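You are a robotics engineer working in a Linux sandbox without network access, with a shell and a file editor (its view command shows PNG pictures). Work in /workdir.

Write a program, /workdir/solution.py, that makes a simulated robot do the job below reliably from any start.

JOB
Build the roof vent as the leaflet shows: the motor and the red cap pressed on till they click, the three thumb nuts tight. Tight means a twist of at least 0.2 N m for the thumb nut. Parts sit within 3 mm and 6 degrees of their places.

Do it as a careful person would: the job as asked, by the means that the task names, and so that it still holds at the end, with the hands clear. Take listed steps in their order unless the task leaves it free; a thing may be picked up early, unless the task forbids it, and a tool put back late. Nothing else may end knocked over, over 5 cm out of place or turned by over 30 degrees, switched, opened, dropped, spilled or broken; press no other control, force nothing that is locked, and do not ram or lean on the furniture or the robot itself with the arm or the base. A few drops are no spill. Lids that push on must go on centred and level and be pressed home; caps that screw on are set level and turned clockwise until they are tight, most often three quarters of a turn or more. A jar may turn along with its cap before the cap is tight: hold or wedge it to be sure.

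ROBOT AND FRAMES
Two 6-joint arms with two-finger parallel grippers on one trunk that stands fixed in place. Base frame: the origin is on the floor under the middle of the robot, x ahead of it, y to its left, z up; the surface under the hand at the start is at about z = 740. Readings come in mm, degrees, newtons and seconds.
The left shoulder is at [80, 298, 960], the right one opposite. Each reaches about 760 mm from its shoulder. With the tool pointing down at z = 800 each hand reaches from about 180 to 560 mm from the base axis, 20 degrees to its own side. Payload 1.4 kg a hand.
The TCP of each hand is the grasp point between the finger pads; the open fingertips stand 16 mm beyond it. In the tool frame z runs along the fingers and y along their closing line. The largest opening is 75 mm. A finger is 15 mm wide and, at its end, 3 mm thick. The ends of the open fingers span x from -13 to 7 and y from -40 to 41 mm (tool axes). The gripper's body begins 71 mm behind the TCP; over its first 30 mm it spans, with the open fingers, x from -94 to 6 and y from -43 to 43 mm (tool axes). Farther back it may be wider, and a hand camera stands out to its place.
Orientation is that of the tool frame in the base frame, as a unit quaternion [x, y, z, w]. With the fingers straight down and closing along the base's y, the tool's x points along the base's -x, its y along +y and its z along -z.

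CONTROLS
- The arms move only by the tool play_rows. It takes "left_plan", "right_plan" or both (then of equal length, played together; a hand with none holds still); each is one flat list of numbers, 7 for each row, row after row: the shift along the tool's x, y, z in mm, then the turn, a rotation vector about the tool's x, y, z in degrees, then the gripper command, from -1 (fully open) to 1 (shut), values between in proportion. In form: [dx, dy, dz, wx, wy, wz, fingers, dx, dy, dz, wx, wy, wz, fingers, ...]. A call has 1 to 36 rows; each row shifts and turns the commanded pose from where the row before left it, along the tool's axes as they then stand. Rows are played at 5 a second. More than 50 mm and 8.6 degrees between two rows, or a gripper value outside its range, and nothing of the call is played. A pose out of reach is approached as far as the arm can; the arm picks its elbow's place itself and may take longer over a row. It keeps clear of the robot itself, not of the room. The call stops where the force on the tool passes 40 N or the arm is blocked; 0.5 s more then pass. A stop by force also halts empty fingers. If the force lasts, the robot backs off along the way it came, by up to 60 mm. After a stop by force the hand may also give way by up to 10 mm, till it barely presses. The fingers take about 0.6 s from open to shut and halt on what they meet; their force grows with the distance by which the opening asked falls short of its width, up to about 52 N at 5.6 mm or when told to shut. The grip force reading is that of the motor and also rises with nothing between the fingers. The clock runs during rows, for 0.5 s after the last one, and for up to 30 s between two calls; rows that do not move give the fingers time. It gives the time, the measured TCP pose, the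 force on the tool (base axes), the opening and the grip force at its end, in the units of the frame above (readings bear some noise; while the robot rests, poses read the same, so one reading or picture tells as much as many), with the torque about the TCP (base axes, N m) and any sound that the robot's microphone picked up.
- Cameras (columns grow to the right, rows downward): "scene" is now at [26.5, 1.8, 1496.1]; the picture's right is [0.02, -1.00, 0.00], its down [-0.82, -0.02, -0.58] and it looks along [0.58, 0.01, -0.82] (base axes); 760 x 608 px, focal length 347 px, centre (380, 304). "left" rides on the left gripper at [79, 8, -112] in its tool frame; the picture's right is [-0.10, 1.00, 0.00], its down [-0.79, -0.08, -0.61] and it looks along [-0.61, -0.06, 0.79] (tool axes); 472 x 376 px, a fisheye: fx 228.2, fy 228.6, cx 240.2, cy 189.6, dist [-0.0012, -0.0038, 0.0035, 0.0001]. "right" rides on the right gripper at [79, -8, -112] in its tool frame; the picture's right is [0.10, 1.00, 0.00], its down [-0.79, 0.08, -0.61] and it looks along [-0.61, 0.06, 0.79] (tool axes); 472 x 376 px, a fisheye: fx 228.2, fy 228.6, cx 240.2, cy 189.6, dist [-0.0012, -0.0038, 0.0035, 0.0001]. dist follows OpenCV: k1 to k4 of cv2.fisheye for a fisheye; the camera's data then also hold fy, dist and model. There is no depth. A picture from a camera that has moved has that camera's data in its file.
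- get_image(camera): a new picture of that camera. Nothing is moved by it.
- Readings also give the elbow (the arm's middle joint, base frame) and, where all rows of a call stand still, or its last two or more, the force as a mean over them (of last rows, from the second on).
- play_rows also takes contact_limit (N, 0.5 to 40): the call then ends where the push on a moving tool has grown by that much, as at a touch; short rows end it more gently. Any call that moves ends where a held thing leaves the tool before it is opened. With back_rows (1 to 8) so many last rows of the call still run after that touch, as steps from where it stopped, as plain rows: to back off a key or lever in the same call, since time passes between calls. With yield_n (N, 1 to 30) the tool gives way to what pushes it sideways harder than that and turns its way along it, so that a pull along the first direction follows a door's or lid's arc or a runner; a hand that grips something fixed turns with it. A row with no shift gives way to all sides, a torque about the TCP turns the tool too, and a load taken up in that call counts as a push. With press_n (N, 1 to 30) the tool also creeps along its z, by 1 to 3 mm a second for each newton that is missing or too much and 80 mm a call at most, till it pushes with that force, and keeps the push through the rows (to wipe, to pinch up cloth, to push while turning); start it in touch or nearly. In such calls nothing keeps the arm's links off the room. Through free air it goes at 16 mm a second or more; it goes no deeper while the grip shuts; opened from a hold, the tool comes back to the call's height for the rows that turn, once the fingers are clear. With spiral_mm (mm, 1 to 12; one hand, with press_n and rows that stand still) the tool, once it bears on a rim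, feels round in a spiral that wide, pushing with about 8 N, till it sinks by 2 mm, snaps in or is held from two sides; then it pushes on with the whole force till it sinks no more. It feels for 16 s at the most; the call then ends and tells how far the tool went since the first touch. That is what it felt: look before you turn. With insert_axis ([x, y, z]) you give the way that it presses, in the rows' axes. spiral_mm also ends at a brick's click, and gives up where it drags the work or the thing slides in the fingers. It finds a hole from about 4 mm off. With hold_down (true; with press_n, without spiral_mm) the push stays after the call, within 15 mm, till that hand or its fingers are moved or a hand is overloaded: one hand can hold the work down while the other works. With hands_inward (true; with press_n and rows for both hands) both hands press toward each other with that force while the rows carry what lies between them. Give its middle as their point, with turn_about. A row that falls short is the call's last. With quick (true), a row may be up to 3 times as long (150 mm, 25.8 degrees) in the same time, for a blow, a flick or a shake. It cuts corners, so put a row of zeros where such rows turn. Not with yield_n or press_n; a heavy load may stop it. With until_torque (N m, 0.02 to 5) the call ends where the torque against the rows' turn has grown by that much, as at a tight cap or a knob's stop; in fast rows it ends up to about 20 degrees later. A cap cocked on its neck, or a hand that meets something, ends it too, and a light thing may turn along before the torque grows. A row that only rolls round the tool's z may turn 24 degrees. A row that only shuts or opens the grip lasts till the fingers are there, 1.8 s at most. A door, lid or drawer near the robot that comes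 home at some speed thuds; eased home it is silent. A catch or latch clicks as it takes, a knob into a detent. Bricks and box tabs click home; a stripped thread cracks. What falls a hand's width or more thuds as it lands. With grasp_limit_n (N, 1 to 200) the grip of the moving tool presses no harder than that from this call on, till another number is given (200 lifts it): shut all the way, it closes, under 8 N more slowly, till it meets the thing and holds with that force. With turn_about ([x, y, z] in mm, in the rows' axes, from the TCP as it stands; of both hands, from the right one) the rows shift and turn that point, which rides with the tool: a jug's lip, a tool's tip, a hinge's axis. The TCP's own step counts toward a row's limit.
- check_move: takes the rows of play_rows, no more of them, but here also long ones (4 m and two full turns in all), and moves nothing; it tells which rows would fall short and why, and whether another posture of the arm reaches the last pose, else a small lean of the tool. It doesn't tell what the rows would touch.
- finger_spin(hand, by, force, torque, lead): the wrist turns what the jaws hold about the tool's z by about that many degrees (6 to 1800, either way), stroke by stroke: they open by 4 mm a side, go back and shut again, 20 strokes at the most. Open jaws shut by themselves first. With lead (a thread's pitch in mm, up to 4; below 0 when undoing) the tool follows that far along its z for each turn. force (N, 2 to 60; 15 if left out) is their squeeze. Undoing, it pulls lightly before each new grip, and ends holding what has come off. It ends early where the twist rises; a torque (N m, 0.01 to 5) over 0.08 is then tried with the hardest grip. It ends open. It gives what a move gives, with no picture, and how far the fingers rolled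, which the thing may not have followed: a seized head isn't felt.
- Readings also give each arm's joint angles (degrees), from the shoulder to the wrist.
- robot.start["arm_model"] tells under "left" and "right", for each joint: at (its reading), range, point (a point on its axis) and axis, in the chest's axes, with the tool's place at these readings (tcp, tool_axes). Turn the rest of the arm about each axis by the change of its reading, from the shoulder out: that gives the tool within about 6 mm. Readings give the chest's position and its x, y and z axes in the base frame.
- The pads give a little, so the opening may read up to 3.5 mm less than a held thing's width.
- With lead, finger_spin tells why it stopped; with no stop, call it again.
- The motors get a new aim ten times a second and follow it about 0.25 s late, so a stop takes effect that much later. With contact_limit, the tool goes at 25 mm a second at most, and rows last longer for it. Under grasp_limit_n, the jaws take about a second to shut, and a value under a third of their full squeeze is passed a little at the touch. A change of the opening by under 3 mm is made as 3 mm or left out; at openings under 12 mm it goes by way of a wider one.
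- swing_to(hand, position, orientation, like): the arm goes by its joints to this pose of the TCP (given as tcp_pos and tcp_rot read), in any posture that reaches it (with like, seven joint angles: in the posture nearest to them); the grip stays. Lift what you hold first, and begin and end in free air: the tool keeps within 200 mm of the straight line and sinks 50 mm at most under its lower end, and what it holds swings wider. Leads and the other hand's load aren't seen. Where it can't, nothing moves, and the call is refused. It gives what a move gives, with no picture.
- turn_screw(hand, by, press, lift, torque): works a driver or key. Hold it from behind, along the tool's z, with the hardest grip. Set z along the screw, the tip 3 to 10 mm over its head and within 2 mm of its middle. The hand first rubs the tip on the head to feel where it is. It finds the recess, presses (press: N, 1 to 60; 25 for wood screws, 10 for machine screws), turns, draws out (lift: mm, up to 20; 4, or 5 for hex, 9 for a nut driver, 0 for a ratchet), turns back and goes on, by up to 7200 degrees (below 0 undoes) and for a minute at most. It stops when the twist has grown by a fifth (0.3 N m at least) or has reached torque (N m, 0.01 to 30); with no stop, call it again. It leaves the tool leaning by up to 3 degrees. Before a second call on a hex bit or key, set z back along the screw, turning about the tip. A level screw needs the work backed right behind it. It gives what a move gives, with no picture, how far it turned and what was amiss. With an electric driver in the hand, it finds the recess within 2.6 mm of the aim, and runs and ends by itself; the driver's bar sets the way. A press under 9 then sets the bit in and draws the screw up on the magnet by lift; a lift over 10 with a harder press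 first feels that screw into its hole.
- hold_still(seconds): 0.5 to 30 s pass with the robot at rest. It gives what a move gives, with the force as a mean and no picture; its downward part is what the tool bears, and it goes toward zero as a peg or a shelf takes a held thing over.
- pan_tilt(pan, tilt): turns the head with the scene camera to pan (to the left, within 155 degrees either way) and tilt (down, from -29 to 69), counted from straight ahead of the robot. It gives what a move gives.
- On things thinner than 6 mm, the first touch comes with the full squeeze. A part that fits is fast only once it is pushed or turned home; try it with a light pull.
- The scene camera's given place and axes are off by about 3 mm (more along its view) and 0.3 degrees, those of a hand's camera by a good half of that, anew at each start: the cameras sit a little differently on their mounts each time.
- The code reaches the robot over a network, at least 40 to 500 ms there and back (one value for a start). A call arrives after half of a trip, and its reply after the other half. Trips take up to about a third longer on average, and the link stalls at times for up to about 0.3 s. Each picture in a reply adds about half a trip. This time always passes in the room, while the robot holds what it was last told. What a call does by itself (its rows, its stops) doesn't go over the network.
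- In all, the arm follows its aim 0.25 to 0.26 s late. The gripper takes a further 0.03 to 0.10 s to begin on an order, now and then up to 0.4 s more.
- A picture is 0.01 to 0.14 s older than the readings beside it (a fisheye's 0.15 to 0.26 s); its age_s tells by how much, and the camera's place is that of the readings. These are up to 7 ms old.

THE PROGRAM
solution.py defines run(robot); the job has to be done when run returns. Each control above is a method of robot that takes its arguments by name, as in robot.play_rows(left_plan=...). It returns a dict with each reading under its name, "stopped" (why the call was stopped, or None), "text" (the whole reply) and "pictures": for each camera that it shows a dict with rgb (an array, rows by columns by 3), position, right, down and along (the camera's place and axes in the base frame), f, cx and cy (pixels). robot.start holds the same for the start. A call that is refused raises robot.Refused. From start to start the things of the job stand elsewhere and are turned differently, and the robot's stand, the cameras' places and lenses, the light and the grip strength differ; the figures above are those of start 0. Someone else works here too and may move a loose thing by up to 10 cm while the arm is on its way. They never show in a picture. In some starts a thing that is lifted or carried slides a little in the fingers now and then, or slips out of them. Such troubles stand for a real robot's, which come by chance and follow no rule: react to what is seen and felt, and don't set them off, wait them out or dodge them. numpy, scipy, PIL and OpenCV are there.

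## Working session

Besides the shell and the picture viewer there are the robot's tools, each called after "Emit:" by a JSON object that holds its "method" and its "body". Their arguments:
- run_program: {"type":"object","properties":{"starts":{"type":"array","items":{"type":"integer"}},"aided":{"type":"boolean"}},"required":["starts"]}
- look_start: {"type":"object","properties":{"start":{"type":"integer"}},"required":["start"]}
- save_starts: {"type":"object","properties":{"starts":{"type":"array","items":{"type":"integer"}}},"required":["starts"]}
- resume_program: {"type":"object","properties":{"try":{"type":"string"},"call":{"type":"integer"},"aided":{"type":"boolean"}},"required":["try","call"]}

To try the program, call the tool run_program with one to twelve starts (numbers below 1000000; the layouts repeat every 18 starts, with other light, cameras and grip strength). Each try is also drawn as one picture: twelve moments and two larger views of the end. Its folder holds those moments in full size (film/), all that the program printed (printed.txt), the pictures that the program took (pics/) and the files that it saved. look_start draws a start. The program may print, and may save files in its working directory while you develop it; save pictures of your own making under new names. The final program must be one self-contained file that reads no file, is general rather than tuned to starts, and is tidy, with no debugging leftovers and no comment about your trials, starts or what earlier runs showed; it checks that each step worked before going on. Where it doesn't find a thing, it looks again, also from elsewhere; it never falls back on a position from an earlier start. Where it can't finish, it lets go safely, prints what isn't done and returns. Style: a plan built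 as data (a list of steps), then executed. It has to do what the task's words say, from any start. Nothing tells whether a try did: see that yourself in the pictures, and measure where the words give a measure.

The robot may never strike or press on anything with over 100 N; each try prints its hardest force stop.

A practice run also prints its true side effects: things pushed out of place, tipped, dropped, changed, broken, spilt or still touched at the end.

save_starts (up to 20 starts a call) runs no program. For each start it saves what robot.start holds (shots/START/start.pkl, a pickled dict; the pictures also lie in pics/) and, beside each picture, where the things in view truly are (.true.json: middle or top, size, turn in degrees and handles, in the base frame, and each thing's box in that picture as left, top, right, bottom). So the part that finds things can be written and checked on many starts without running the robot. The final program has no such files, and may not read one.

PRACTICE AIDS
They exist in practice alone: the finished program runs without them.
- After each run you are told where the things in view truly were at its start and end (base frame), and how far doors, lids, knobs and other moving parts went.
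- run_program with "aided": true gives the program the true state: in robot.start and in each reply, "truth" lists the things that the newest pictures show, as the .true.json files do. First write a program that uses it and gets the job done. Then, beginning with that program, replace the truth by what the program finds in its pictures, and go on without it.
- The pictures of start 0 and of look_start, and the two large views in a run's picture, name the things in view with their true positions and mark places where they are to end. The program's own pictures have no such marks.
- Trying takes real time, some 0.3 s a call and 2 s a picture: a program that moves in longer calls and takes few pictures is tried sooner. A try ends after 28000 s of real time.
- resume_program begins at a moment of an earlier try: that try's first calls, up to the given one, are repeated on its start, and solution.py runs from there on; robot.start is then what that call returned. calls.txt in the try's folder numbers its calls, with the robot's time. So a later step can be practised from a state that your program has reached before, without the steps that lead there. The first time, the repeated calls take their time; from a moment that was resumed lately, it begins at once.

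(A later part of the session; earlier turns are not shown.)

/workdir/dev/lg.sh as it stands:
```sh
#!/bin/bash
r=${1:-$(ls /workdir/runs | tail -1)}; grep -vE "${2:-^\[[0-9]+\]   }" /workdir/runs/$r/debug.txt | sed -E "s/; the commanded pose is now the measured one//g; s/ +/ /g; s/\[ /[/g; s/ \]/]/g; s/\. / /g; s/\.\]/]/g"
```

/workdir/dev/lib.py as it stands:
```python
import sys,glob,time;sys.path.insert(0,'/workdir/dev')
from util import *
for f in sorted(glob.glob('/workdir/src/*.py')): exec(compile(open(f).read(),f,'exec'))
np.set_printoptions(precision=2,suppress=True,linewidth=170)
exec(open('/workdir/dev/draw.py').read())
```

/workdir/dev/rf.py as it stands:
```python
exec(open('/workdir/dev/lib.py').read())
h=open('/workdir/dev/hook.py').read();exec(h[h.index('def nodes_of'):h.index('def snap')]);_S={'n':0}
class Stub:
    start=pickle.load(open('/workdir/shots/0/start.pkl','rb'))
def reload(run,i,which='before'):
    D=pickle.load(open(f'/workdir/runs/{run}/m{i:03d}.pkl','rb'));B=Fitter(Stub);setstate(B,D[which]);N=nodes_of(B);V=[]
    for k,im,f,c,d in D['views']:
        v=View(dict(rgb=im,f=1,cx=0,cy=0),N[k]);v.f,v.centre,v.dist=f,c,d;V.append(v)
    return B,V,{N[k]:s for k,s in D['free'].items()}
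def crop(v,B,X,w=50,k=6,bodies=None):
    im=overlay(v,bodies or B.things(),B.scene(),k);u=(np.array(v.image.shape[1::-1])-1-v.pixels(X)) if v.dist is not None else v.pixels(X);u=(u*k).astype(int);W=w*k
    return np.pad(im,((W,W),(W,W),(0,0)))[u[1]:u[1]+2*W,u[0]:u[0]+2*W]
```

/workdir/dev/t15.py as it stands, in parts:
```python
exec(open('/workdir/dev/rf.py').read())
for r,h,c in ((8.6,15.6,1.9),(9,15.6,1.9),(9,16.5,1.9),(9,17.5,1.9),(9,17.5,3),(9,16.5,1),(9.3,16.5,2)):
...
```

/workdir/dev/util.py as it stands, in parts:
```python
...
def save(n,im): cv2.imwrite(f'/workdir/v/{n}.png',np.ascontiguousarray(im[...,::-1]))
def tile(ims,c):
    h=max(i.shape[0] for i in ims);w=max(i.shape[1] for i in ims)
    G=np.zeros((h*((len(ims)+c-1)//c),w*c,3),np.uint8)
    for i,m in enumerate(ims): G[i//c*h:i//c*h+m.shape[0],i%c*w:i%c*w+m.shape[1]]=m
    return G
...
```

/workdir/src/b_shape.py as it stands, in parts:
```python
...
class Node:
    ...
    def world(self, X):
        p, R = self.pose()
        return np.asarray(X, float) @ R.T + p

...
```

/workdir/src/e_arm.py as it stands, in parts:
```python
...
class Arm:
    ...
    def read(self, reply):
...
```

```bash
cd /workdir && cat > dev/cr.py <<'E'
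exec(open('/workdir/dev/rf.py').read())
# cr.py halfwidth run:part:i[b] ...
w=int(sys.argv[1]);ims=[]
for a in sys.argv[2:]:
    run,name,idx=a.split(':');run=glob.glob(f'/workdir/runs/*_start{run}')[-1].split('/')[-1] if '_' not in run else run
    for i in idx.split(','):
        B,V,F=reload(run,int(i.rstrip('b')),'before' if 'b' in i else 'after');m=B.parts[name]
        for v in V: ims.append(cv2.putText(cv2.resize(crop(v,B,m.world([0,0,m.kind.height/2]),w,max(160//w,1)),(320,320)),run[-3:]+' '+i,(5,22),0,.7,(255,255,0),2))
save('a',tile(ims,6))
E
for s in $(seq 100 111); do echo -n "$s: "; dev/lg.sh 024_start$s | grep -E 'SLID|STEP' | sed -E 's/.*STEP /|/; s/\[[0-9]+\] SLID//' | tr -d '\n' | cut -c1-330; echo; done; for s in 101 102 103 104; do dev/lg.sh 024_start$s | grep -B1 'INSPECT sleeve' | grep -E ' M[0-9]' | sed -E 's/ l\[.*sleeve/ sleeve/' | tr '\n' ' '; echo; done
```

```text
100: |motor [0 0 -3.7] [0 -4 -0] [-2 -0.5 3.5] [-0.3 -0.3 0.3]|wheel|cap|screen|sleeve 0|sleeve 1|sleeve 2 [-16.2 0 10.1] [0 -20 -0]

101: |motor|wheel [2.2 0 2] [0 -4 0]|cap|screen|sleeve 0|sleeve 1|sleeve 2 [-1.6 0 1.8] [-0 4 -0]

102: |motor|wheel|cap|screen [2.8 -0.2 -5.7] [0.1 -0.1 -0.1] [-4.6 -0.7 11.7] [-0.4 -3.4 0.4] [1.4 -0.4 -6.8] [0.1 1.3 -0.1] [-1.2 -0.5 8.1] [0.2 -3.2 -0.3] [2.2 0.4 -5.1] [-0.2 3.2 0.2] [-0.7 -0.3 -2.2] [-0 -0.7 -0.2] [-1.7 0.2 7.7] [0.5 -3.3 -0.5] [-5.1 0.3 -0.2] [-0.2 2.8 0.4] [9.3 -0.5 -1.2] [0.3 -3.4 -0.5] [-6.1 -0.2 2.8] [-1.4 

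103: |motor|wheel [2.2 0 7.3] [-0 -4 0]|cap|screen|sleeve 0

104: |motor [2.6 0 2.6] [0 0 0]|wheel|cap|screen|sleeve 0

105: |motor|wheel|cap [-0.3 0 3] [-0 4 -0]|screen|sleeve 0|sleeve 1|sleeve 2 [-16.9 0 8.4] [-0 -20 0]

106: |motor|wheel|cap|screen|sleeve 0|sleeve 1|sleeve 2 [5.4 0 -9.8] [0 -4 0] [-6.1 0 7.5] [-0.5 -1.5 0.3]|dome|nut 0

107: |motor|wheel|cap|screen|sleeve 0|sleeve 1|sleeve 2 [-19.2 0 10.2] [-0 -16 0]

108: |motor|wheel [-3.9 0 2.6] [0 0 0]|cap|screen

109: |motor|wheel|cap|screen|sleeve 0|sleeve 1|sleeve 2|dome|nut 0

110: |motor|wheel [7.4 0 9.8] [-0 -4 -0]|cap|screen|sleeve 0|sleeve 1|sleeve 2 [-14.3 0 7.6] [-0 -12 0] [2.9 0.1 -3.4] [0.2 23.6 -0.1] [16.2 0.3 -10.7] [0.1 14.2 -0.1] [-0.9 -0.2 -2.8] [-0.1 17.5 0.3] [-7.7 -0.1 3.8] [-0 9.4 0.2] [7.8 -0.1 -2.3] [-0 -7.5 0.5] [-2.7 0.2 7.9] [0 -12.2 -0]|dome|nut 0

111: |motor|wheel [-2.6 0 5.2] [0 0 0]|cap|screen [-6.5 0 1.3] [0 0 0]|sleeve 0|sleeve 1|sleeve 2 [-15.2 0.5 16.7] [0.7 -15.1 -0.5]

[148] M37 sleeve 0[-0.1 -0.1 1.4][0.8 0.2 0] 0.54/25 vent 0.84/293 [171] M43 sleeve 1[-0.1 -0.6 4][0.1 -0 -0.1] 0.59/47 vent 0.91/461 [199] M50 sleeve 2[-0.1 -0.5 -2.6][0.3 0.6 0.1] 0.61/57 vent 0.85/240 [213] M54 sleeve 2[0.3 0.4 -2.7][-1.1 0.4 0] 0.45/31 vent 0.88/247 [227] M58 sleeve 2[0.3 -0.4 -0.1][1.3 0.4 0.1] 0.51/37 vent 0.83/251 [244] M62 sleeve 2[-0 -0.3 -0.8][1.1 0.5 0] 0.49/37 vent 0.88/248 
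[478] M108 sleeve 0[-0.2 -0.5 0.5][0.5 -0 0.1] 0.49/36 vent 0.85/291 [492] M112 sleeve 0[-0.4 -0.7 1.1][0.9 0.3 0.1] 0.72/51 vent 0.82/295 [517] M118 sleeve 1[0 0.1 4][0.1 0.1 -0] 0.63/52 vent 0.91/468 [545] M125 sleeve 2[-0.8 0 0.1][-0.5 -0.3 -0] 0.80/70 vent 0.88/238 
[175] M44 sleeve 0[-0.2 -0 -0.2][0.6 -0.2 -0.1] 0.72/39 vent 0.85/295 [189] M48 sleeve 0[0 -0.2 1.2][-0.6 0.3 -0.1] 0.55/41 vent 0.88/294 
[162] M41 sleeve 0[0.3 0.8 -0.1][-0.1 1.2 -0] 0.43/32 vent 0.88/276 
```

```bash
cd /workdir && python dev/cr.py 60 '100:sleeve 2:52b,52' '101:sleeve 2:50' '100:sleeve 0:37' '102:sleeve 0:108' '104:sleeve 0:38,39,40,41' '102:sleeve 1:118' '105:sleeve 0:36'; dev/lg.sh 024_start104 '  pulse' | sed -n '/STEP sleeve 0/,$p' | cut -c1-210 | sed -n '12,40p'
```

```text
[140] jaws (0, 40, 7) gap 12.9 grip 36.0 F [1 1 0]
[141] move l to [527 196 820] err [2.5 0.6 2.2] eq [-0.1 -0 -0.4 0.1 0.2 -0.1] F [1 0 0] gap 12.9
[142] move l to [665 6 918] err [0.3 -0.2 4] eq [-0.1 -0.3 -0 -0 -0.3 0.1] F [0 -1 0] gap 12.9
[143] move r to [584 -142 942] err [1 1.2 -0.5] eq [0.1 0.1 0.1 -0.5 0 0.1] F [-1 -1 0] gap 75.0
[145] M38 l[0.1 -1.3 0.1][-0 -0.2 -0.3] r[-0.1 -0.6 0.5][0.1 0.1 -0.1] sleeve 0[-1.9 0.2 -0][0.2 1.2 -0.3] 0.47/35 vent 0.89/314
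[145] sight foot [1.5 -2.1 139.7] ax [0.01 0] F [2 -1 0] gap 12.9 TRUE [659 8 166] y-110 t2 f140
[145] present foot [1.5 -2.1 139.7] ax [0.01 0] F [2 -1 0] gap 12.9 
[146] move l to [663 7 905] err [-0.5 -0.9 -0.2] eq [0.1 -0 0.1 -0.1 -0.2 -0] F [1 -1 0] gap 12.6
[149] trim True 3 [-0.4 -0.3 -1.8] [0.4 0.1 0.1]
[151] M39 l[1.1 1 0.4][0.1 -0.2 0.1] r[-0.1 -0 0.2][0 0 0] sleeve 0[1.5 -0.9 -1.3][-0.1 -1.4 0.2] 0.45/34 vent 0.87/317
[151] sight foot [-1.2 0.7 117.9] ax [-0.02 -0] F [-1 1 -1] gap 12.6 TRUE [658 11 144] y-110 t3 f119
[154] trim True 3 [0.2 -0.5 -0] [-0.5 -1.7 0.3]
[156] M40 l[0 0.1 -0.4][0 0 -0] r[-0.1 -0.1 0][0 0 0] sleeve 0[-1.1 -0.2 -1][-0.3 -1.1 0.3] 0.51/39 vent 0.87/318
[156] sight foot [0 -0.5 120.8] ax [-0.05 0.01] F [2 0 0] gap 12.6 TRUE [659 10 146] y-109 t3 f120
[156] align foot [0 -0.5 120.8] ax [-0.05 0.01] F [2 0 0] gap 12.6 
[157] dip[7] foot [-1 0.2 113.3] ax [-0.04 0] F [-1 0 0] gap 12.6 
[158] move l to [665 7 843] err [2.4 -1.2 20.6] eq [-0 -1.4 -1.5 2 -0 0] F [-5 2 7] gap 12.6
[158] slide foot [1.8 -1.2 82.5] ax [-0.05 0.01] F [-5 2 7] gap 12.6 
[159] SEEN spacer sleeve [734 -31 746] yaw -142.0 tilt 90
[159] !! play_rows None ['heard: thud']
[159] jaws (25.4,) gap 25.8 grip 0.1 F [-4 3 1]
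[160] move l to [668 7 899] err [0 0 0.6] eq [-0 -0.1 -0 0 -0 -0] F [3 -2 0] gap 25.8
[162] M41 l[0.2 -0.4 -0][-0 -0.1 -0] r[-0.1 -0 -0][0 0 -0] sleeve 0[0.3 0.8 -0.1][-0.1 1.2 -0] 0.43/32 vent 0.88/276
[162] INSPECT sleeve 0 [0.8 68.8] seat 55 TRUE [734 -31 6] y-142 t90 f-3
[162] RECOVER sleeve 0 Trouble('the sleeve is not home') ['carry_out', 'install', 'inspect']
[162] SNAP rec162 t 322.3
[163] jaws (41.8,) gap 41.7 grip 0.0 F [3 -1 1]
[163] grips [(-15, 55, 1), (-27, 55, 1)]
[164] move l to [637 5 908] err [0.5 -1.3 1.5] eq [-0 0 -0.2 -0 -0.3 0.2] F [-2 1 0] gap 74.8Traceback (most recent call last):
  File "/workdir/dev/cr.py", line 8, in <module>
    for v in V: ims.append(cv2.putText(cv2.resize(crop(v,B,m.world([0,0,m.kind.height/2]),w,max(160//w,1)),(320,320)),run[-3:]+' '+i,(5,22),0,.7,(255,255,0),2))
                                       ~~~~~~~~~~^^^^^^^^^^^^^^^^^^^^^^^^^^^^^^^^^^^^^^^^^^^^^^^^^^^^^^^^^^^^^^^^^^^^
cv2.error: OpenCV(4.12.0) /io/opencv/modules/imgproc/src/resize.cpp:4208: error: (-215:Assertion failed) !ssize.empty() in function 'resize'
```

View /workdir/v/a.png

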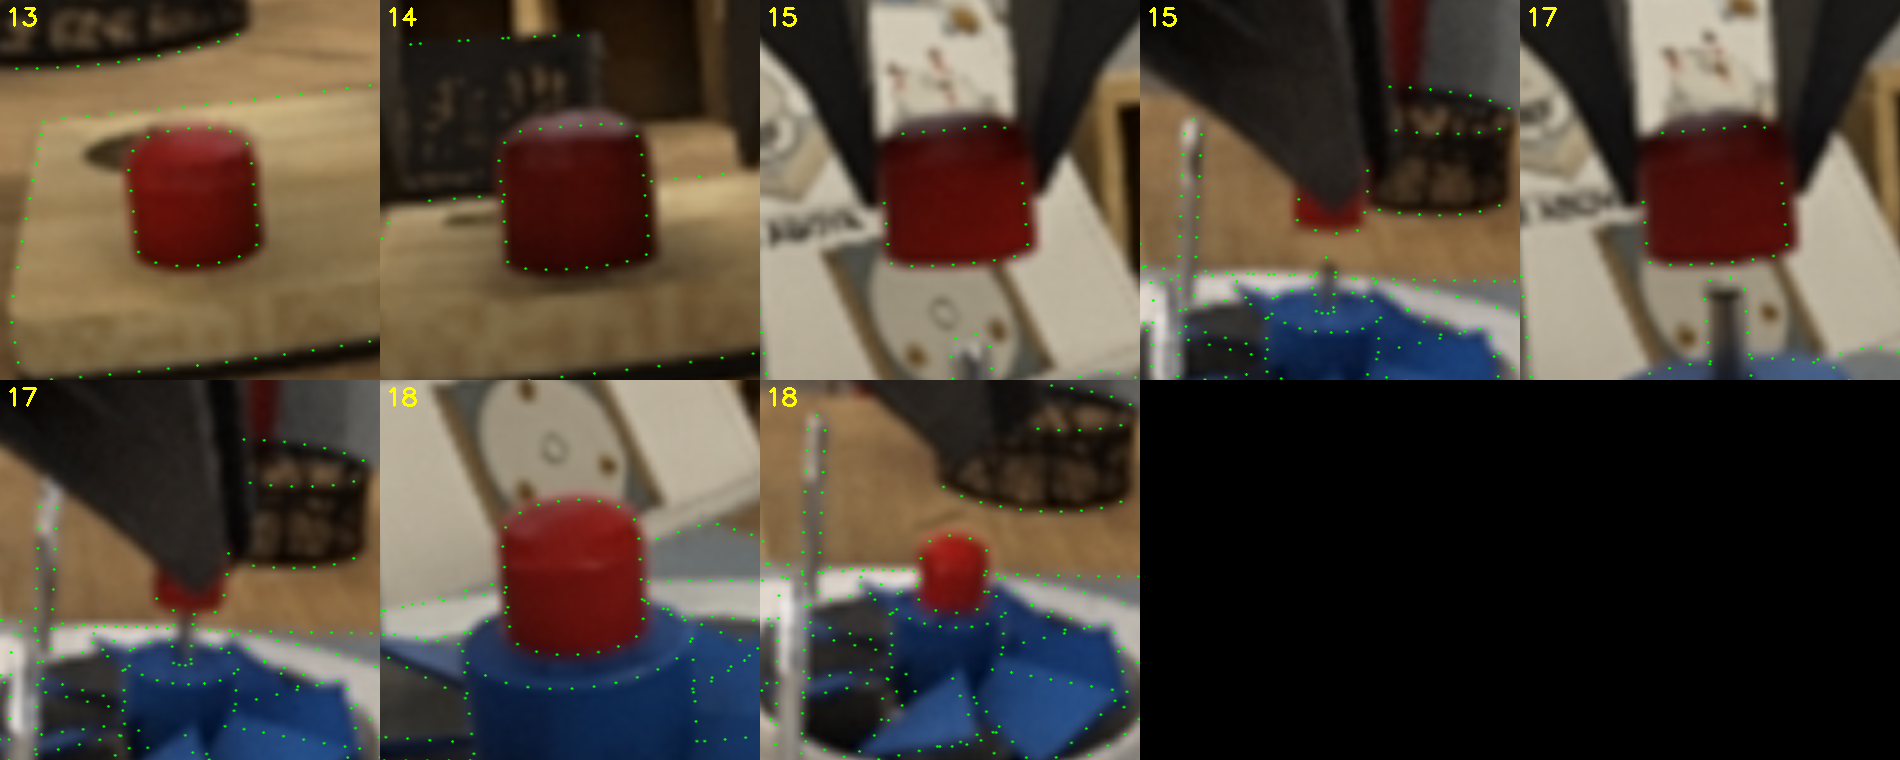

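```bash
cd /workdir && sed -i 's/u=(u\*k).astype(int);W=w\*k/u=(u.clip(0,np.array(v.image.shape[1::-1])-1)*k).astype(int);W=w*k/' dev/rf.py && python dev/cr.py 70 '100:sleeve 2:52b,52' '101:sleeve 2:50' '102:sleeve 0:108' '104:sleeve 0:37,38b,38,40,41' '102:sleeve 1:118'
```

```text
(no output)
```

View /workdir/v/a.png

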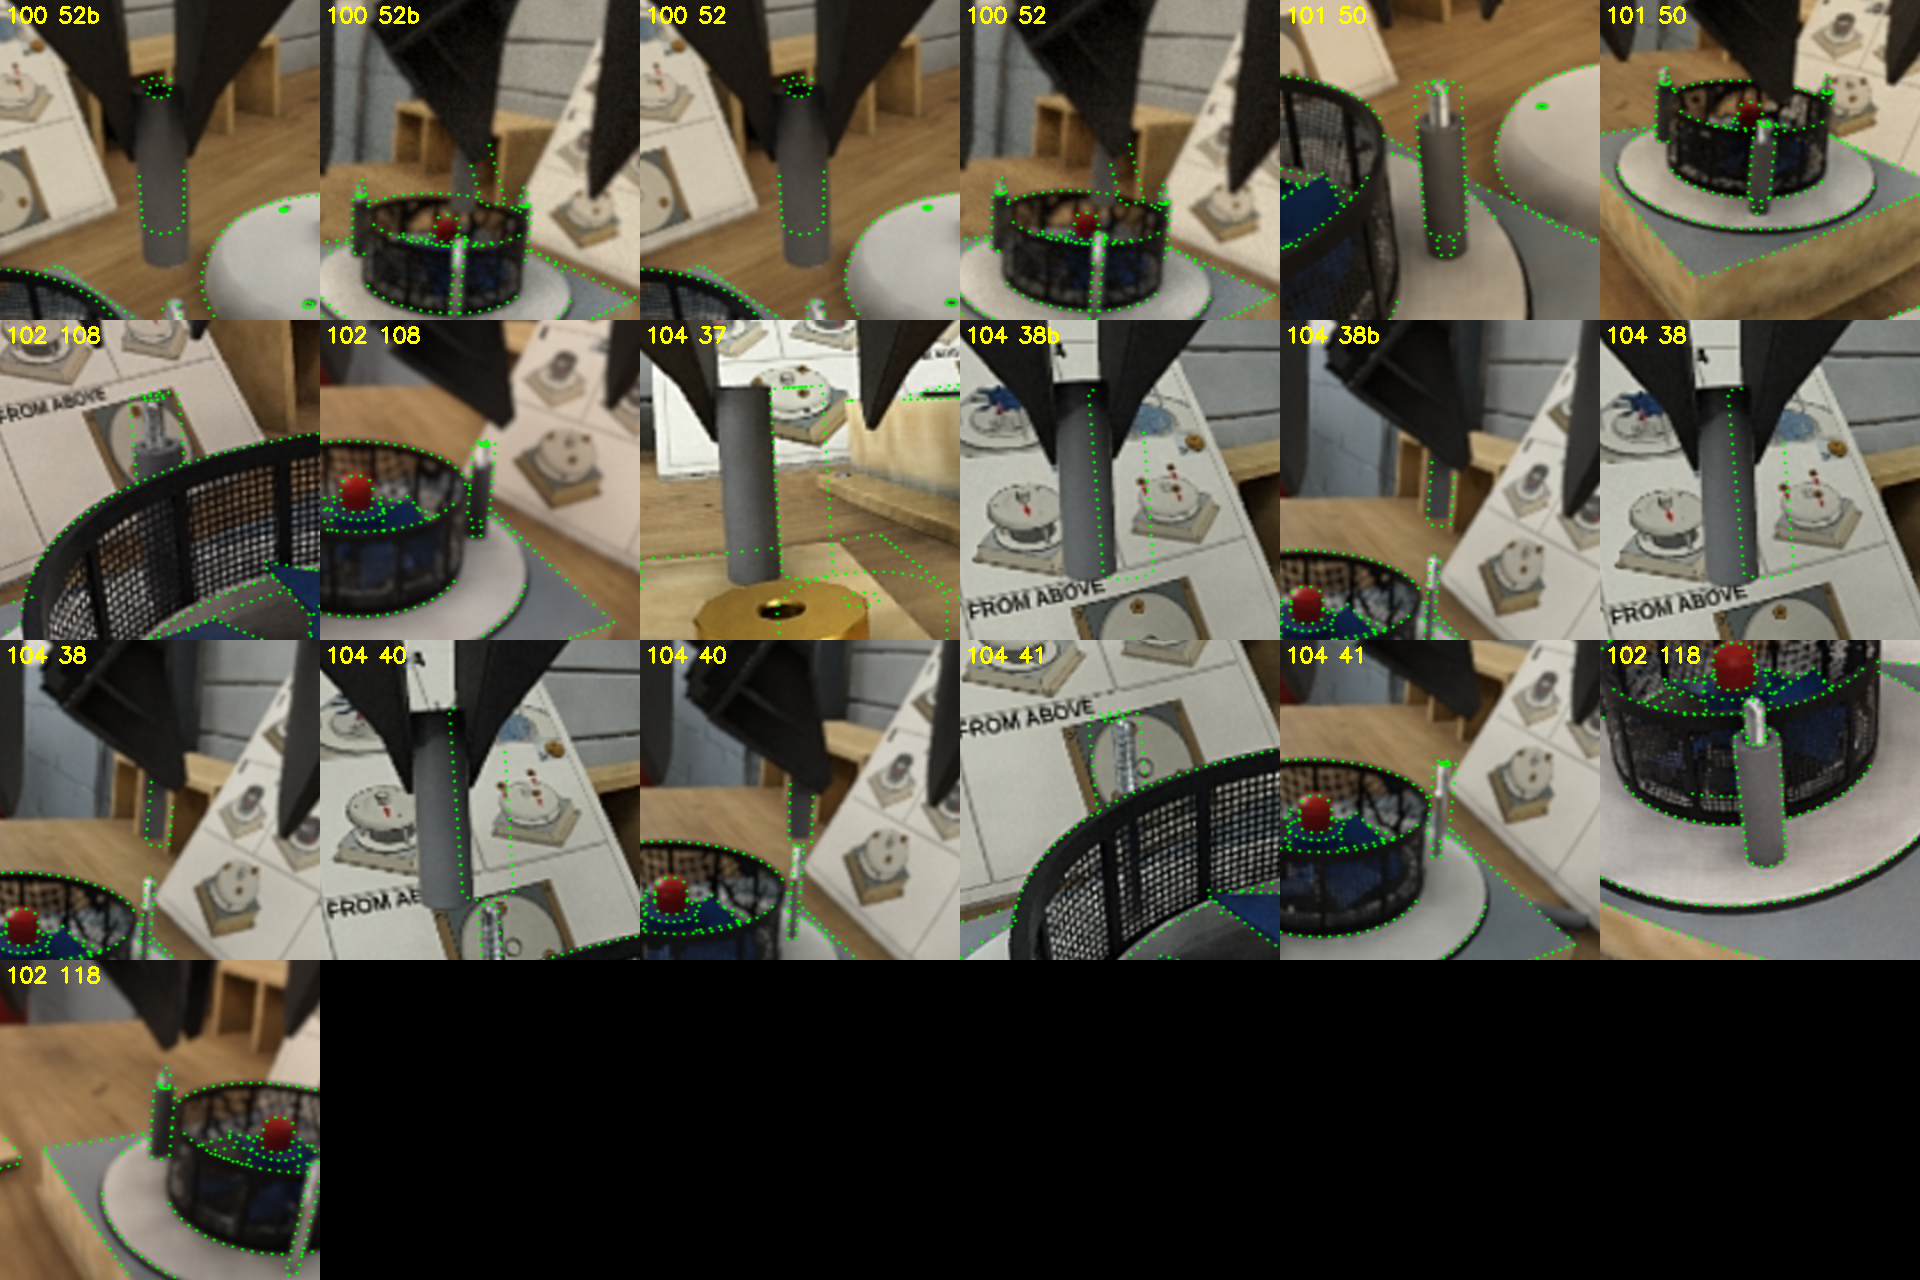

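```bash
cd /workdir && for s in $(seq 100 111); do dev/lg.sh 024_start$s | grep -E 'SEEN|!!' | grep -v 'heard: snap' | grep -vE '^\[[0-3]\] ' | cut -c1-120 | sed "s/^/$s /"; done | head -40; echo; for s in 102 103 104 105 107 108 109 110; do dev/lg.sh 024_start$s | grep -B2 -E 'RECOVER.*Lost' | grep -E ' M[0-9]|jaws \(0|RECOVER' | head -4| cut -c1-150 | sed "s/^/$s /"; done
```

```text
100 [5] SEEN leaflet [906 -31 873] yaw -91.0 tilt 0
100 [240] SEEN spacer sleeve [475 292 789] yaw -111.0 tilt 19
100 [244] SEEN spacer sleeve [491 268 758] yaw 94.0 tilt 90
101 [5] SEEN leaflet [852 -5 873] yaw -87.0 tilt 0
101 [51] SEEN fan wheel [637 198 752] yaw -82.0 tilt 0
102 [5] SEEN leaflet [873 24 873] yaw -76.0 tilt 0
102 [121] SEEN fly screen [781 352 765] yaw -75.0 tilt 1
102 [123] SEEN leaflet [879 19 873] yaw -77.0 tilt 0
103 [5] SEEN leaflet [911 115 873] yaw -87.0 tilt 0
103 [51] SEEN fan wheel [568 287 752] yaw -85.0 tilt 0
104 [5] SEEN leaflet [856 1 873] yaw -94.0 tilt 0
104 [159] SEEN spacer sleeve [734 -31 746] yaw -142.0 tilt 90
104 [159] !! play_rows None ['heard: thud']
105 [5] SEEN leaflet [838 -17 873] yaw -91.0 tilt 0
105 [237] SEEN spacer sleeve [472 302 791] yaw -72.0 tilt 20
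105 [240] SEEN spacer sleeve [487 281 758] yaw 91.0 tilt 90
106 [5] SEEN leaflet [874 -43 873] yaw -89.0 tilt 0
106 [281] !! play_rows stopped in row 29 (left hand): the arm was blocked []
106 [286] !! play_rows stopped in row 29 (left hand): the arm was blocked []
107 [5] SEEN leaflet [885 -24 873] yaw -84.0 tilt 0
107 [117] SEEN fly screen [710 376 765] yaw -107.0 tilt 1
107 [202] SEEN spacer sleeve [477 303 792] yaw -76.0 tilt 16
107 [205] SEEN spacer sleeve [496 293 758] yaw -73.0 tilt 90
108 [5] SEEN leaflet [864 -22 873] yaw -77.0 tilt 0
108 [57] SEEN fan wheel [629 186 752] yaw -75.0 tilt 0
108 [140] SEEN fly screen [670 402 765] yaw -58.0 tilt 1
109 [5] SEEN leaflet [879 29 873] yaw -79.0 tilt 0
109 [130] SEEN fly screen [689 396 767] yaw -63.0 tilt 2
109 [296] SEEN thumb nut [460 168 768] yaw -93.0 tilt 4
110 [5] SEEN leaflet [831 -33 873] yaw -90.0 tilt 0
111 [5] SEEN leaflet [856 15 873] yaw -93.0 tilt 0
111 [232] SEEN spacer sleeve [477 261 795] yaw -89.0 tilt 14
111 [236] SEEN spacer sleeve [472 262 777] yaw -87.0 tilt 2

102 [575] M133 l[-0.1 0.4 -0.2][0 0.1 0.1] nut 0[0.3 -0.1 -0][0.1 -0.1 -0] 0.65/33 vent 0.81/81
102 [577] M134 l[-0.4 0.4 -0.5][0.1 0.1 0] nut 0[0 -0.1 -0.1][0.1 -0 0] 0.32/18 vent 0.33/25
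102 [577] RECOVER nut 0 Lost('the thumb nut is not where it was') ['carry_out', 'install', 'fetch', 'recheck']
102 [587] M136 l[-0.2 -0 -0.1][0 0 -0] nut 0[0.4 -0 0.1][0.1 -0 -0] 0.61/31 vent 0.79/81
103 [52] M15 l[0.3 -0 -0.6][-0.2 -0.1 -0.1] vent 0.61/134 part 0.07/20
103 [52] RECOVER wheel Lost('the fan wheel is not where it was') ['carry_out', 'install', 'fetch', 'recheck']
103 [85] M23 l[-0.1 -0.2 -0.1][-0 -0 -0] cap[-0.2 -0.4 -0.1][0.1 -0 0] 0.87/27 vent 0.64/101
103 [87] M24 l[0.7 0.3 -0.2][0 -0.1 0] cap[-0.2 -0.2 -0.1][0 -0 0] 0.35/9 vent 0.40/53
104 [73] M20 l[0.4 -1.3 1.4][-0.1 -0.1 -0.2] cap[0 0 0][0 0 0] 0.00/0 vent 0.89/134
104 [73] RECOVER cap Lost('the red cap is not where it was') ['carry_out', 'install', 'fetch', 'spot', 'recheck']
104 [165] M42 l[-0.3 -0.5 -0.1][0.3 -0.1 -0.2] sleeve 0[-0.2 -0.5 -0][0.2 -0.1 -0] 0.12/4 vent 0.87/66
104 [165] RECOVER sleeve 0 Lost('the sleeve is not where it was') ['carry_out', 'install', 'fetch', 'spot', 'recheck']
105 [129] M34 l[0.6 -0.4 -0.7][-0.3 -0.1 0.1] vent 0.00/0 part 0.39/78
105 [129] RECOVER screen Lost('the fly screen is not where it was') ['carry_out', 'install', 'fetch', 'recheck']
107 [100] jaws (0, 40, 7) gap 1.7 grip 52.0 F [-4 -1 0]
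107 [101] RECOVER screen Lost('the jaws missed the fly screen') ['carry_out', 'install', 'fetch']
108 [110] jaws (0, 40, 7) gap 1.5 grip 51.7 F [2 0 0]
108 [111] RECOVER screen Lost('the jaws missed the fly screen') ['carry_out', 'install', 'fetch']
108 [124] jaws (0, 40, 7) gap 1.5 grip 51.8 F [1 0 0]
108 [125] RECOVER screen Lost('the jaws missed the fly screen') ['carry_out', 'install', 'fetch']
109 [250] M63 l[-0.2 -0.2 0][-0.1 -0 -0.1] nut 0[0 -0 -0][0.1 -0 -0] 0.58/30 vent 0.78/97
109 [252] M64 l[-0.3 0 -0.2][0 0 -0] nut 0[-0.2 -0.1 -0.1][0 -0.1 0] 0.38/22 vent 0.15/13
109 [252] RECOVER nut 0 Lost('the thumb nut is not where it was') ['carry_out', 'install', 'fetch', 'recheck']
109 [262] M66 l[0 -0 0][-0.1 0 0] nut 0[0.3 -0.2 -0.1][0.1 -0 -0] 0.58/30 vent 0.76/92
110 [488] M96 l[-0.4 -0.1 -0.4][-0 0 -0] nut 0[0.1 -0 -0][0.1 0 -0] 0.67/34 vent 0.78/82
110 [490] M97 l[-0.7 0.3 -0.6][0.1 0.2 -0] nut 0[0.3 -0.1 -0.1][0.1 -0 -0] 0.32/19 vent 0.17/14
110 [490] RECOVER nut 0 Lost('the thumb nut is not where it was') ['carry_out', 'install', 'fetch', 'recheck']
110 [500] M99 l[-0.5 -0.1 -0.3][-0 0.1 -0.1] nut 0[-0.1 0.1 -0][0.1 0 -0] 0.65/33 vent 0.83/86
```

```bash
cd /workdir && ls && wc -l src/*.py dev/*.py && cat src/a_math.py src/b_shape.py
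```

```text
dev
fixes.pkl
g.pkl
g2.pkl
pics
runs
shots
solution.py
src
src_old
start0
v
views.pkl
   125 src/a_math.py
   150 src/b_shape.py
   109 src/c_parts.py
   187 src/d_vision.py
   247 src/e_arm.py
   193 src/f_bench.py
   359 src/g_skills.py
    35 src/h_plan.py
     3 dev/all.py
    44 dev/am.py
    41 dev/ba.py
    63 dev/ba2.py
    39 dev/base0.py
    25 dev/cam.py
     9 dev/cr.py
     6 dev/draw.py
    70 dev/dry.py
    14 dev/e1.py
    28 dev/e2.py
    23 dev/e3.py
    22 dev/e4.py
   122 dev/fit0.py
    13 dev/fr.py
    14 dev/fr2.py
     9 dev/fr3.py
    13 dev/fr4.py
     8 dev/fr5.py
     1 dev/full.py
   118 dev/hook.py
    49 dev/kin.py
    25 dev/kin0.py
     5 dev/lib.py
    12 dev/reach.py
    12 dev/rf.py
     7 dev/sh.py
    46 dev/shapes0.py
    70 dev/steps.py
     9 dev/sub.py
     6 dev/t1.py
    11 dev/t10.py
     9 dev/t12.py
    18 dev/t13.py
    10 dev/t14.py
     7 dev/t15.py
    19 dev/t2.py
    19 dev/t3.py
    27 dev/t4.py
     7 dev/t5.py
    13 dev/t6.py
     2 dev/t7.py
     8 dev/t8.py
    16 dev/t9.py
    29 dev/util.py
    18 dev/x1.py
     5 dev/x2.py
    15 dev/x3.py
     4 dev/x4.py
    14 dev/x5.py
  2582 total
"""Builds the roof vent: motor, fan wheel, cap, fly screen, sleeves, dome and thumb nuts.

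The cameras find the parts and the hands by fitting outlines of known shapes to the edges in
their pictures. The arms lean their tools to reach the vent, and are set to a fraction of a
millimetre with short pulses against their joints' friction. Units: mm and degrees.
"""
import contextlib
import itertools
from dataclasses import dataclass

import cv2
import numpy as np
from scipy.spatial import ConvexHull, cKDTree
from scipy.spatial.transform import Rotation

TABLE = 740.0
UP = np.array([0.0, 0.0, 1.0])
EYE3 = np.eye(3)
norm = np.linalg.norm


class Trouble(Exception):
    """A step did not work out."""


class Lost(Trouble):
    """A part is not where it should be."""


# ---------------------------------------------------------------- geometry

def rot(w):
    """Rotation matrix of a rotation vector."""
    return cv2.Rodrigues(np.radians(np.asarray(w, float)))[0]


def rotvec(R):
    return Rotation.from_matrix(R).as_rotvec(degrees=True)


def rot_z(a):
    return rot([0, 0, a])


def unit(v):
    return v / (norm(v, axis=-1, keepdims=True) + 1e-12)


def heading(v):
    return np.degrees(np.arctan2(v[1], v[0]))


def flat(a):
    """Level unit vector with this heading."""
    return rot_z(a)[:, 0]


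def wrap(a, period=360):
    return (a + period / 2) % period - period / 2


def leaning(az, lean):
    """Tool axes with level jaws, the fingers leaning from straight down toward heading az."""
    return rot_z(az) @ rot([0, -lean, 0]) @ np.diag([-1.0, 1.0, -1.0])


class Chain:
    """Kinematics of one arm (six joints, from the shoulder out)."""
    LOW = np.array([-148.0, -88, 2, -88, 2, -118])
    HIGH = np.array([173.0, 118, 175, 88, 178, 118])
    ZERO = np.array([0.0, 0, 90, 0, 90, 0])
    TOOL = np.array([[0.0, 0, 1], [0, 1, 0], [-1, 0, 0]])

    def __init__(self, side):
        self.side, y = side, 300.0 * side
        self.points = np.array([[60, y, 919], [80, y, 960], [80, y, 1224], [325, y, 1284],
                                [399, y, 1324], [434.3, y, 1284]])
        self.axes = np.array([[0.0, 0, -side], [0, 1, 0], [0, 1, 0], [0, 1, 0], [0, 0, side], [-side, 0, 0]])
        self.tcp = np.array([565.3, y, 1240])

    def links(self, q):
        """TCP, tool axes, and each joint's place and axis."""
        R, t, points, axes = EYE3, np.zeros(3), [], []
        for axis, point, angle in zip(self.axes, self.points, q - self.ZERO):
            points.append(R @ point + t)
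            axes.append(R @ axis)
            turn = rot(axis * angle)
            R, t = R @ turn, t + R @ (point - turn @ point)
        return R @ self.tcp + t, R @ self.TOOL, np.array(points), np.array(axes)

    def fk(self, q):
        return self.links(q)[:2]

    def jacobian(self, q, at=None):
        """Shift of a point (the TCP by default) and turn of the tool for a degree of each joint."""
        p, _, points, axes = self.links(q)
        return np.vstack([np.radians(np.cross(axes, (p if at is None else at) - points)).T, axes.T])

    def ik(self, p, R):
        """Joint angles with the elbow up, or None where the pose is too far away."""
        wrist = p - 44 * R[:, 0] - 166.3 * R[:, 2] - [*self.points[0, :2], 960]
        az = heading(wrist)
        M = rot_z(-az) @ R
        yaw = np.degrees(np.arcsin(np.clip(M[1, 2], -1, 1)))
        pitch = np.arctan2(-M[2, 2], M[0, 2])
        rest = (rot([0, np.degrees(pitch), 0]) @ rot_z(yaw)).T @ M @ self.TOOL.T
        r = norm(wrist[:2]) - 20 - 74 * np.cos(pitch)
        h = wrist[2] + 74 * np.sin(pitch)
        upper, fore = 264, np.hypot(245, 60)
        c = (r * r + h * h - upper ** 2 - fore ** 2) / (2 * upper * fore)
        if abs(c) > 1:
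            return None
        bend = np.arccos(c)
        shoulder = np.degrees(np.arctan2(r, h) - np.arctan2(fore * np.sin(bend), upper + fore * c))
        elbow = np.degrees(bend + np.arctan2(60, 245))
        return np.array([-self.side * az, shoulder, elbow, np.degrees(pitch) - shoulder - elbow + 90,
                         90 + self.side * yaw, -self.side * heading(rest[1:, 1])])

    def room(self, q):
        """Degrees to the nearest joint limit; a nearly straight elbow counts as a limit."""
        if q is None:
            return -99.0
        return min((q - self.LOW).min(), (self.HIGH - q).min(), (q[2] - 22) / 2)


# ---------------------------------------------------------------- shapes and the things that have them

# How the inside of an edge differs from its outside, as weights of red, green and blue.
ANY, BLUE, RED, GOLD, LIGHT, DARK = range(6)
TINTS = np.array([[0, 0, 0], [-1.2, 0, 1.2], [1, -1, 0], [.3, .4, -.9], [.33, .33, .33], [-.33, -.33, -.33]], np.float32)


def ring(r, z, at=(0, 0)):
    a = np.linspace(0, 2 * np.pi, int(24 + r), endpoint=False) if r > 30 else np.arange(32) * np.pi / 16
    return np.stack([at[0] + r * np.cos(a), at[1] + r * np.sin(a), np.full(len(a), z)], 1)


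def box(xs, ys, zs):
    return np.array(list(itertools.product(xs, ys, zs)), float)


class Shape:
    """Convex solids and thin tubes, with the edges that they show."""

    def __init__(self):
        self.vertices, self.solids, self.tubes, self.loops = np.zeros((0, 3)), [], [], []

    def _store(self, points):
        self.vertices = np.vstack([self.vertices, points])
        return np.arange(len(self.vertices) - len(points), len(self.vertices))

    def solid(self, points, tint=None):
        """A convex solid; with a tint, its outline counts as an edge."""
        planes = np.unique(ConvexHull(points).equations.round(4), axis=0)
        middle = (points.min(0) + points.max(0)) / 2
        self.solids.append((self._store(points), tint, planes, middle, norm(points - middle, axis=1).max()))
        return self

    def lathe(self, profile, tint=None, at=(0, 0)):
        return self.solid(np.vstack([ring(r, z, at) for r, z in profile]), tint)

    def tube(self, r, low, high):
        self.tubes.append((r, low, high))
        return self

    def loop(self, points, tint, facing=(-1, 1), on=-1):
        """A level, anticlockwise edge (on a solid), used where its outward side faces the eye by a cosine in this range."""
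        self.loops.append((self._store(points), tint, facing, on))
        return self

    def edges(self, eye, step):
        """Samples on the edges seen from eye, a step apart in angle: vertex, next vertex, share of the way, tint, solid."""
        v, runs = self.vertices, []
        for k, (index, tint, _, middle, _) in enumerate(self.solids):
            if tint is not None:
                view = unit(middle - eye)
                across = unit(np.cross(view, [.1, .2, 1]))
                d = (v[index] - eye) @ np.array([across, np.cross(view, across), view]).T
                hull = index[cv2.convexHull((1e3 * d[:, :2] / np.maximum(d[:, 2:], 1)).astype(np.float32),
                                            clockwise=True, returnPoints=False)[:, 0]]
                runs.append((hull, np.roll(hull, -1), tint, k))
        for index, tint, (low, high), on in self.loops:
            a, b = index, np.roll(index, -1)
            facing = (unit(np.cross(v[b] - v[a], UP)) * unit((eye - (v[a] + v[b]) / 2) * [1, 1, 0])).sum(1)
            keep = (facing >= low - 1e-6) & (facing <= high + 1e-6)
            if keep.any():
                runs.append((a[keep], b[keep], tint, on) if eye[2] > v[a[0], 2] else (b[keep], a[keep], tint, on))
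        out = [np.zeros((0, 5))]
        for a, b, tint, k in runs:
            ends = np.r_[0, np.cumsum(norm(unit(v[a] - eye) - unit(v[b] - eye), axis=1))]
            count = int(np.clip(ends[-1] / step, 8, 160))
            at = np.interp((np.arange(count) + .5) / count * ends[-1], ends, np.arange(len(ends)))
            i = np.minimum(at.astype(int), len(a) - 1)
            out.append(np.c_[a[i], b[i], at - i, np.full(count, tint), np.full(count, k)])
        return np.vstack(out)

    def points(self, samples):
        """Places and tangents of edge samples."""
        a, b = self.vertices[samples[:, 0].astype(int)], self.vertices[samples[:, 1].astype(int)]
        return a + (b - a) * samples[:, 2:3], unit(b - a)

    def hides(self, X, eye, own, grow):
        """Which points X it hides from eye; own names the solid that each point is the outline of."""
        d = eye - X
        hidden = np.zeros(len(X), bool)
        for k, (_, _, planes, middle, radius) in enumerate(self.solids):
            near = np.flatnonzero((norm(np.cross(middle - X, unit(d)), axis=1) < radius + 2) & (own != k) & ~hidden)
            if len(near):
                gap = X[near] @ planes[:, :3].T + planes[:, 3] - grow
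                rate = d[near] @ planes[:, :3].T + 1e-9
                enter = np.where(rate < 0, -gap / rate, 0).max(1).clip(0)
                hidden[near] = enter < np.where(rate > 0, -gap / rate, 1).min(1).clip(None, 1)
        for r, low, high in self.tubes:
            a, b = (d[:, :2] ** 2).sum(1), (X[:, :2] * d[:, :2]).sum(1)
            disc = b * b - a * ((X[:, :2] ** 2).sum(1) - r * r)
            for sign in (-1, 1):
                t = (-b + sign * np.sqrt(disc.clip(0))) / a
                z = X[:, 2] + t * d[:, 2]
                hidden |= (disc > 0) & (t * norm(d, axis=1) > 6) & (t < 1) & (z > low) & (z < high)
        return hidden

    def cloud(self, spacing):
        """Points all over its solids' faces."""
        out = []
        for index, *_ in self.solids:
            for corners in self.vertices[index][ConvexHull(self.vertices[index]).simplices]:
                n = int(norm(corners - np.roll(corners, 1, 0), axis=1).max() / spacing) + 1
                out.extend(np.array([i, j, n - i - j]) / n @ corners for i in range(n + 1) for j in range(n + 1 - i))
        out = np.array(out)
        return out[np.unique((out / spacing * 1.5).round(), axis=0, return_index=True)[1]]

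    def distance(self, X):
        """Least distance of the points X from it, or a little less; negative inside."""
        best = 99.0
        for _, _, planes, middle, radius in self.solids:
            near = X[norm(X - middle, axis=1) < radius + 25]
            if len(near):
                best = min(best, (near @ planes[:, :3].T + planes[:, 3]).max(1).min())
        for r, low, high in self.tubes:
            best = min(best, np.max([abs(norm(X[:, :2], axis=1) - r) - 1.5, X[:, 2] - high, low - X[:, 2]], 0).min())
        return best


class Node:
    """A frame that rides on its parent, with or without a shape."""

    def __init__(self, shape=None, p=(0, 0, 0), R=EYE3, parent=None, kind=None):
        self.shape, self.p, self.R, self.parent, self.kind = shape, np.array(p, float), R, parent, kind

    def pose(self):
        if self.parent is None:
            return self.p, self.R
        p, R = self.parent.pose()
        return p + R @ self.p, R @ self.R

    def world(self, X):
        p, R = self.pose()
        return np.asarray(X, float) @ R.T + p

    def local(self, X):
        p, R = self.pose()
        return (X - p) @ R

    def put(self, p, R, parent=None):
        """Sets its pose, given in the base frame, and its parent."""
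        self.parent = parent
        self.p, self.R = (np.array(p, float), R) if parent is None else (parent.local(p), parent.pose()[1].T @ R)

    def attach(self, parent):
        self.put(*self.pose(), parent)

    def rides_on(self, other):
        return self is other or (self.parent is not None and self.parent.rides_on(other))
```

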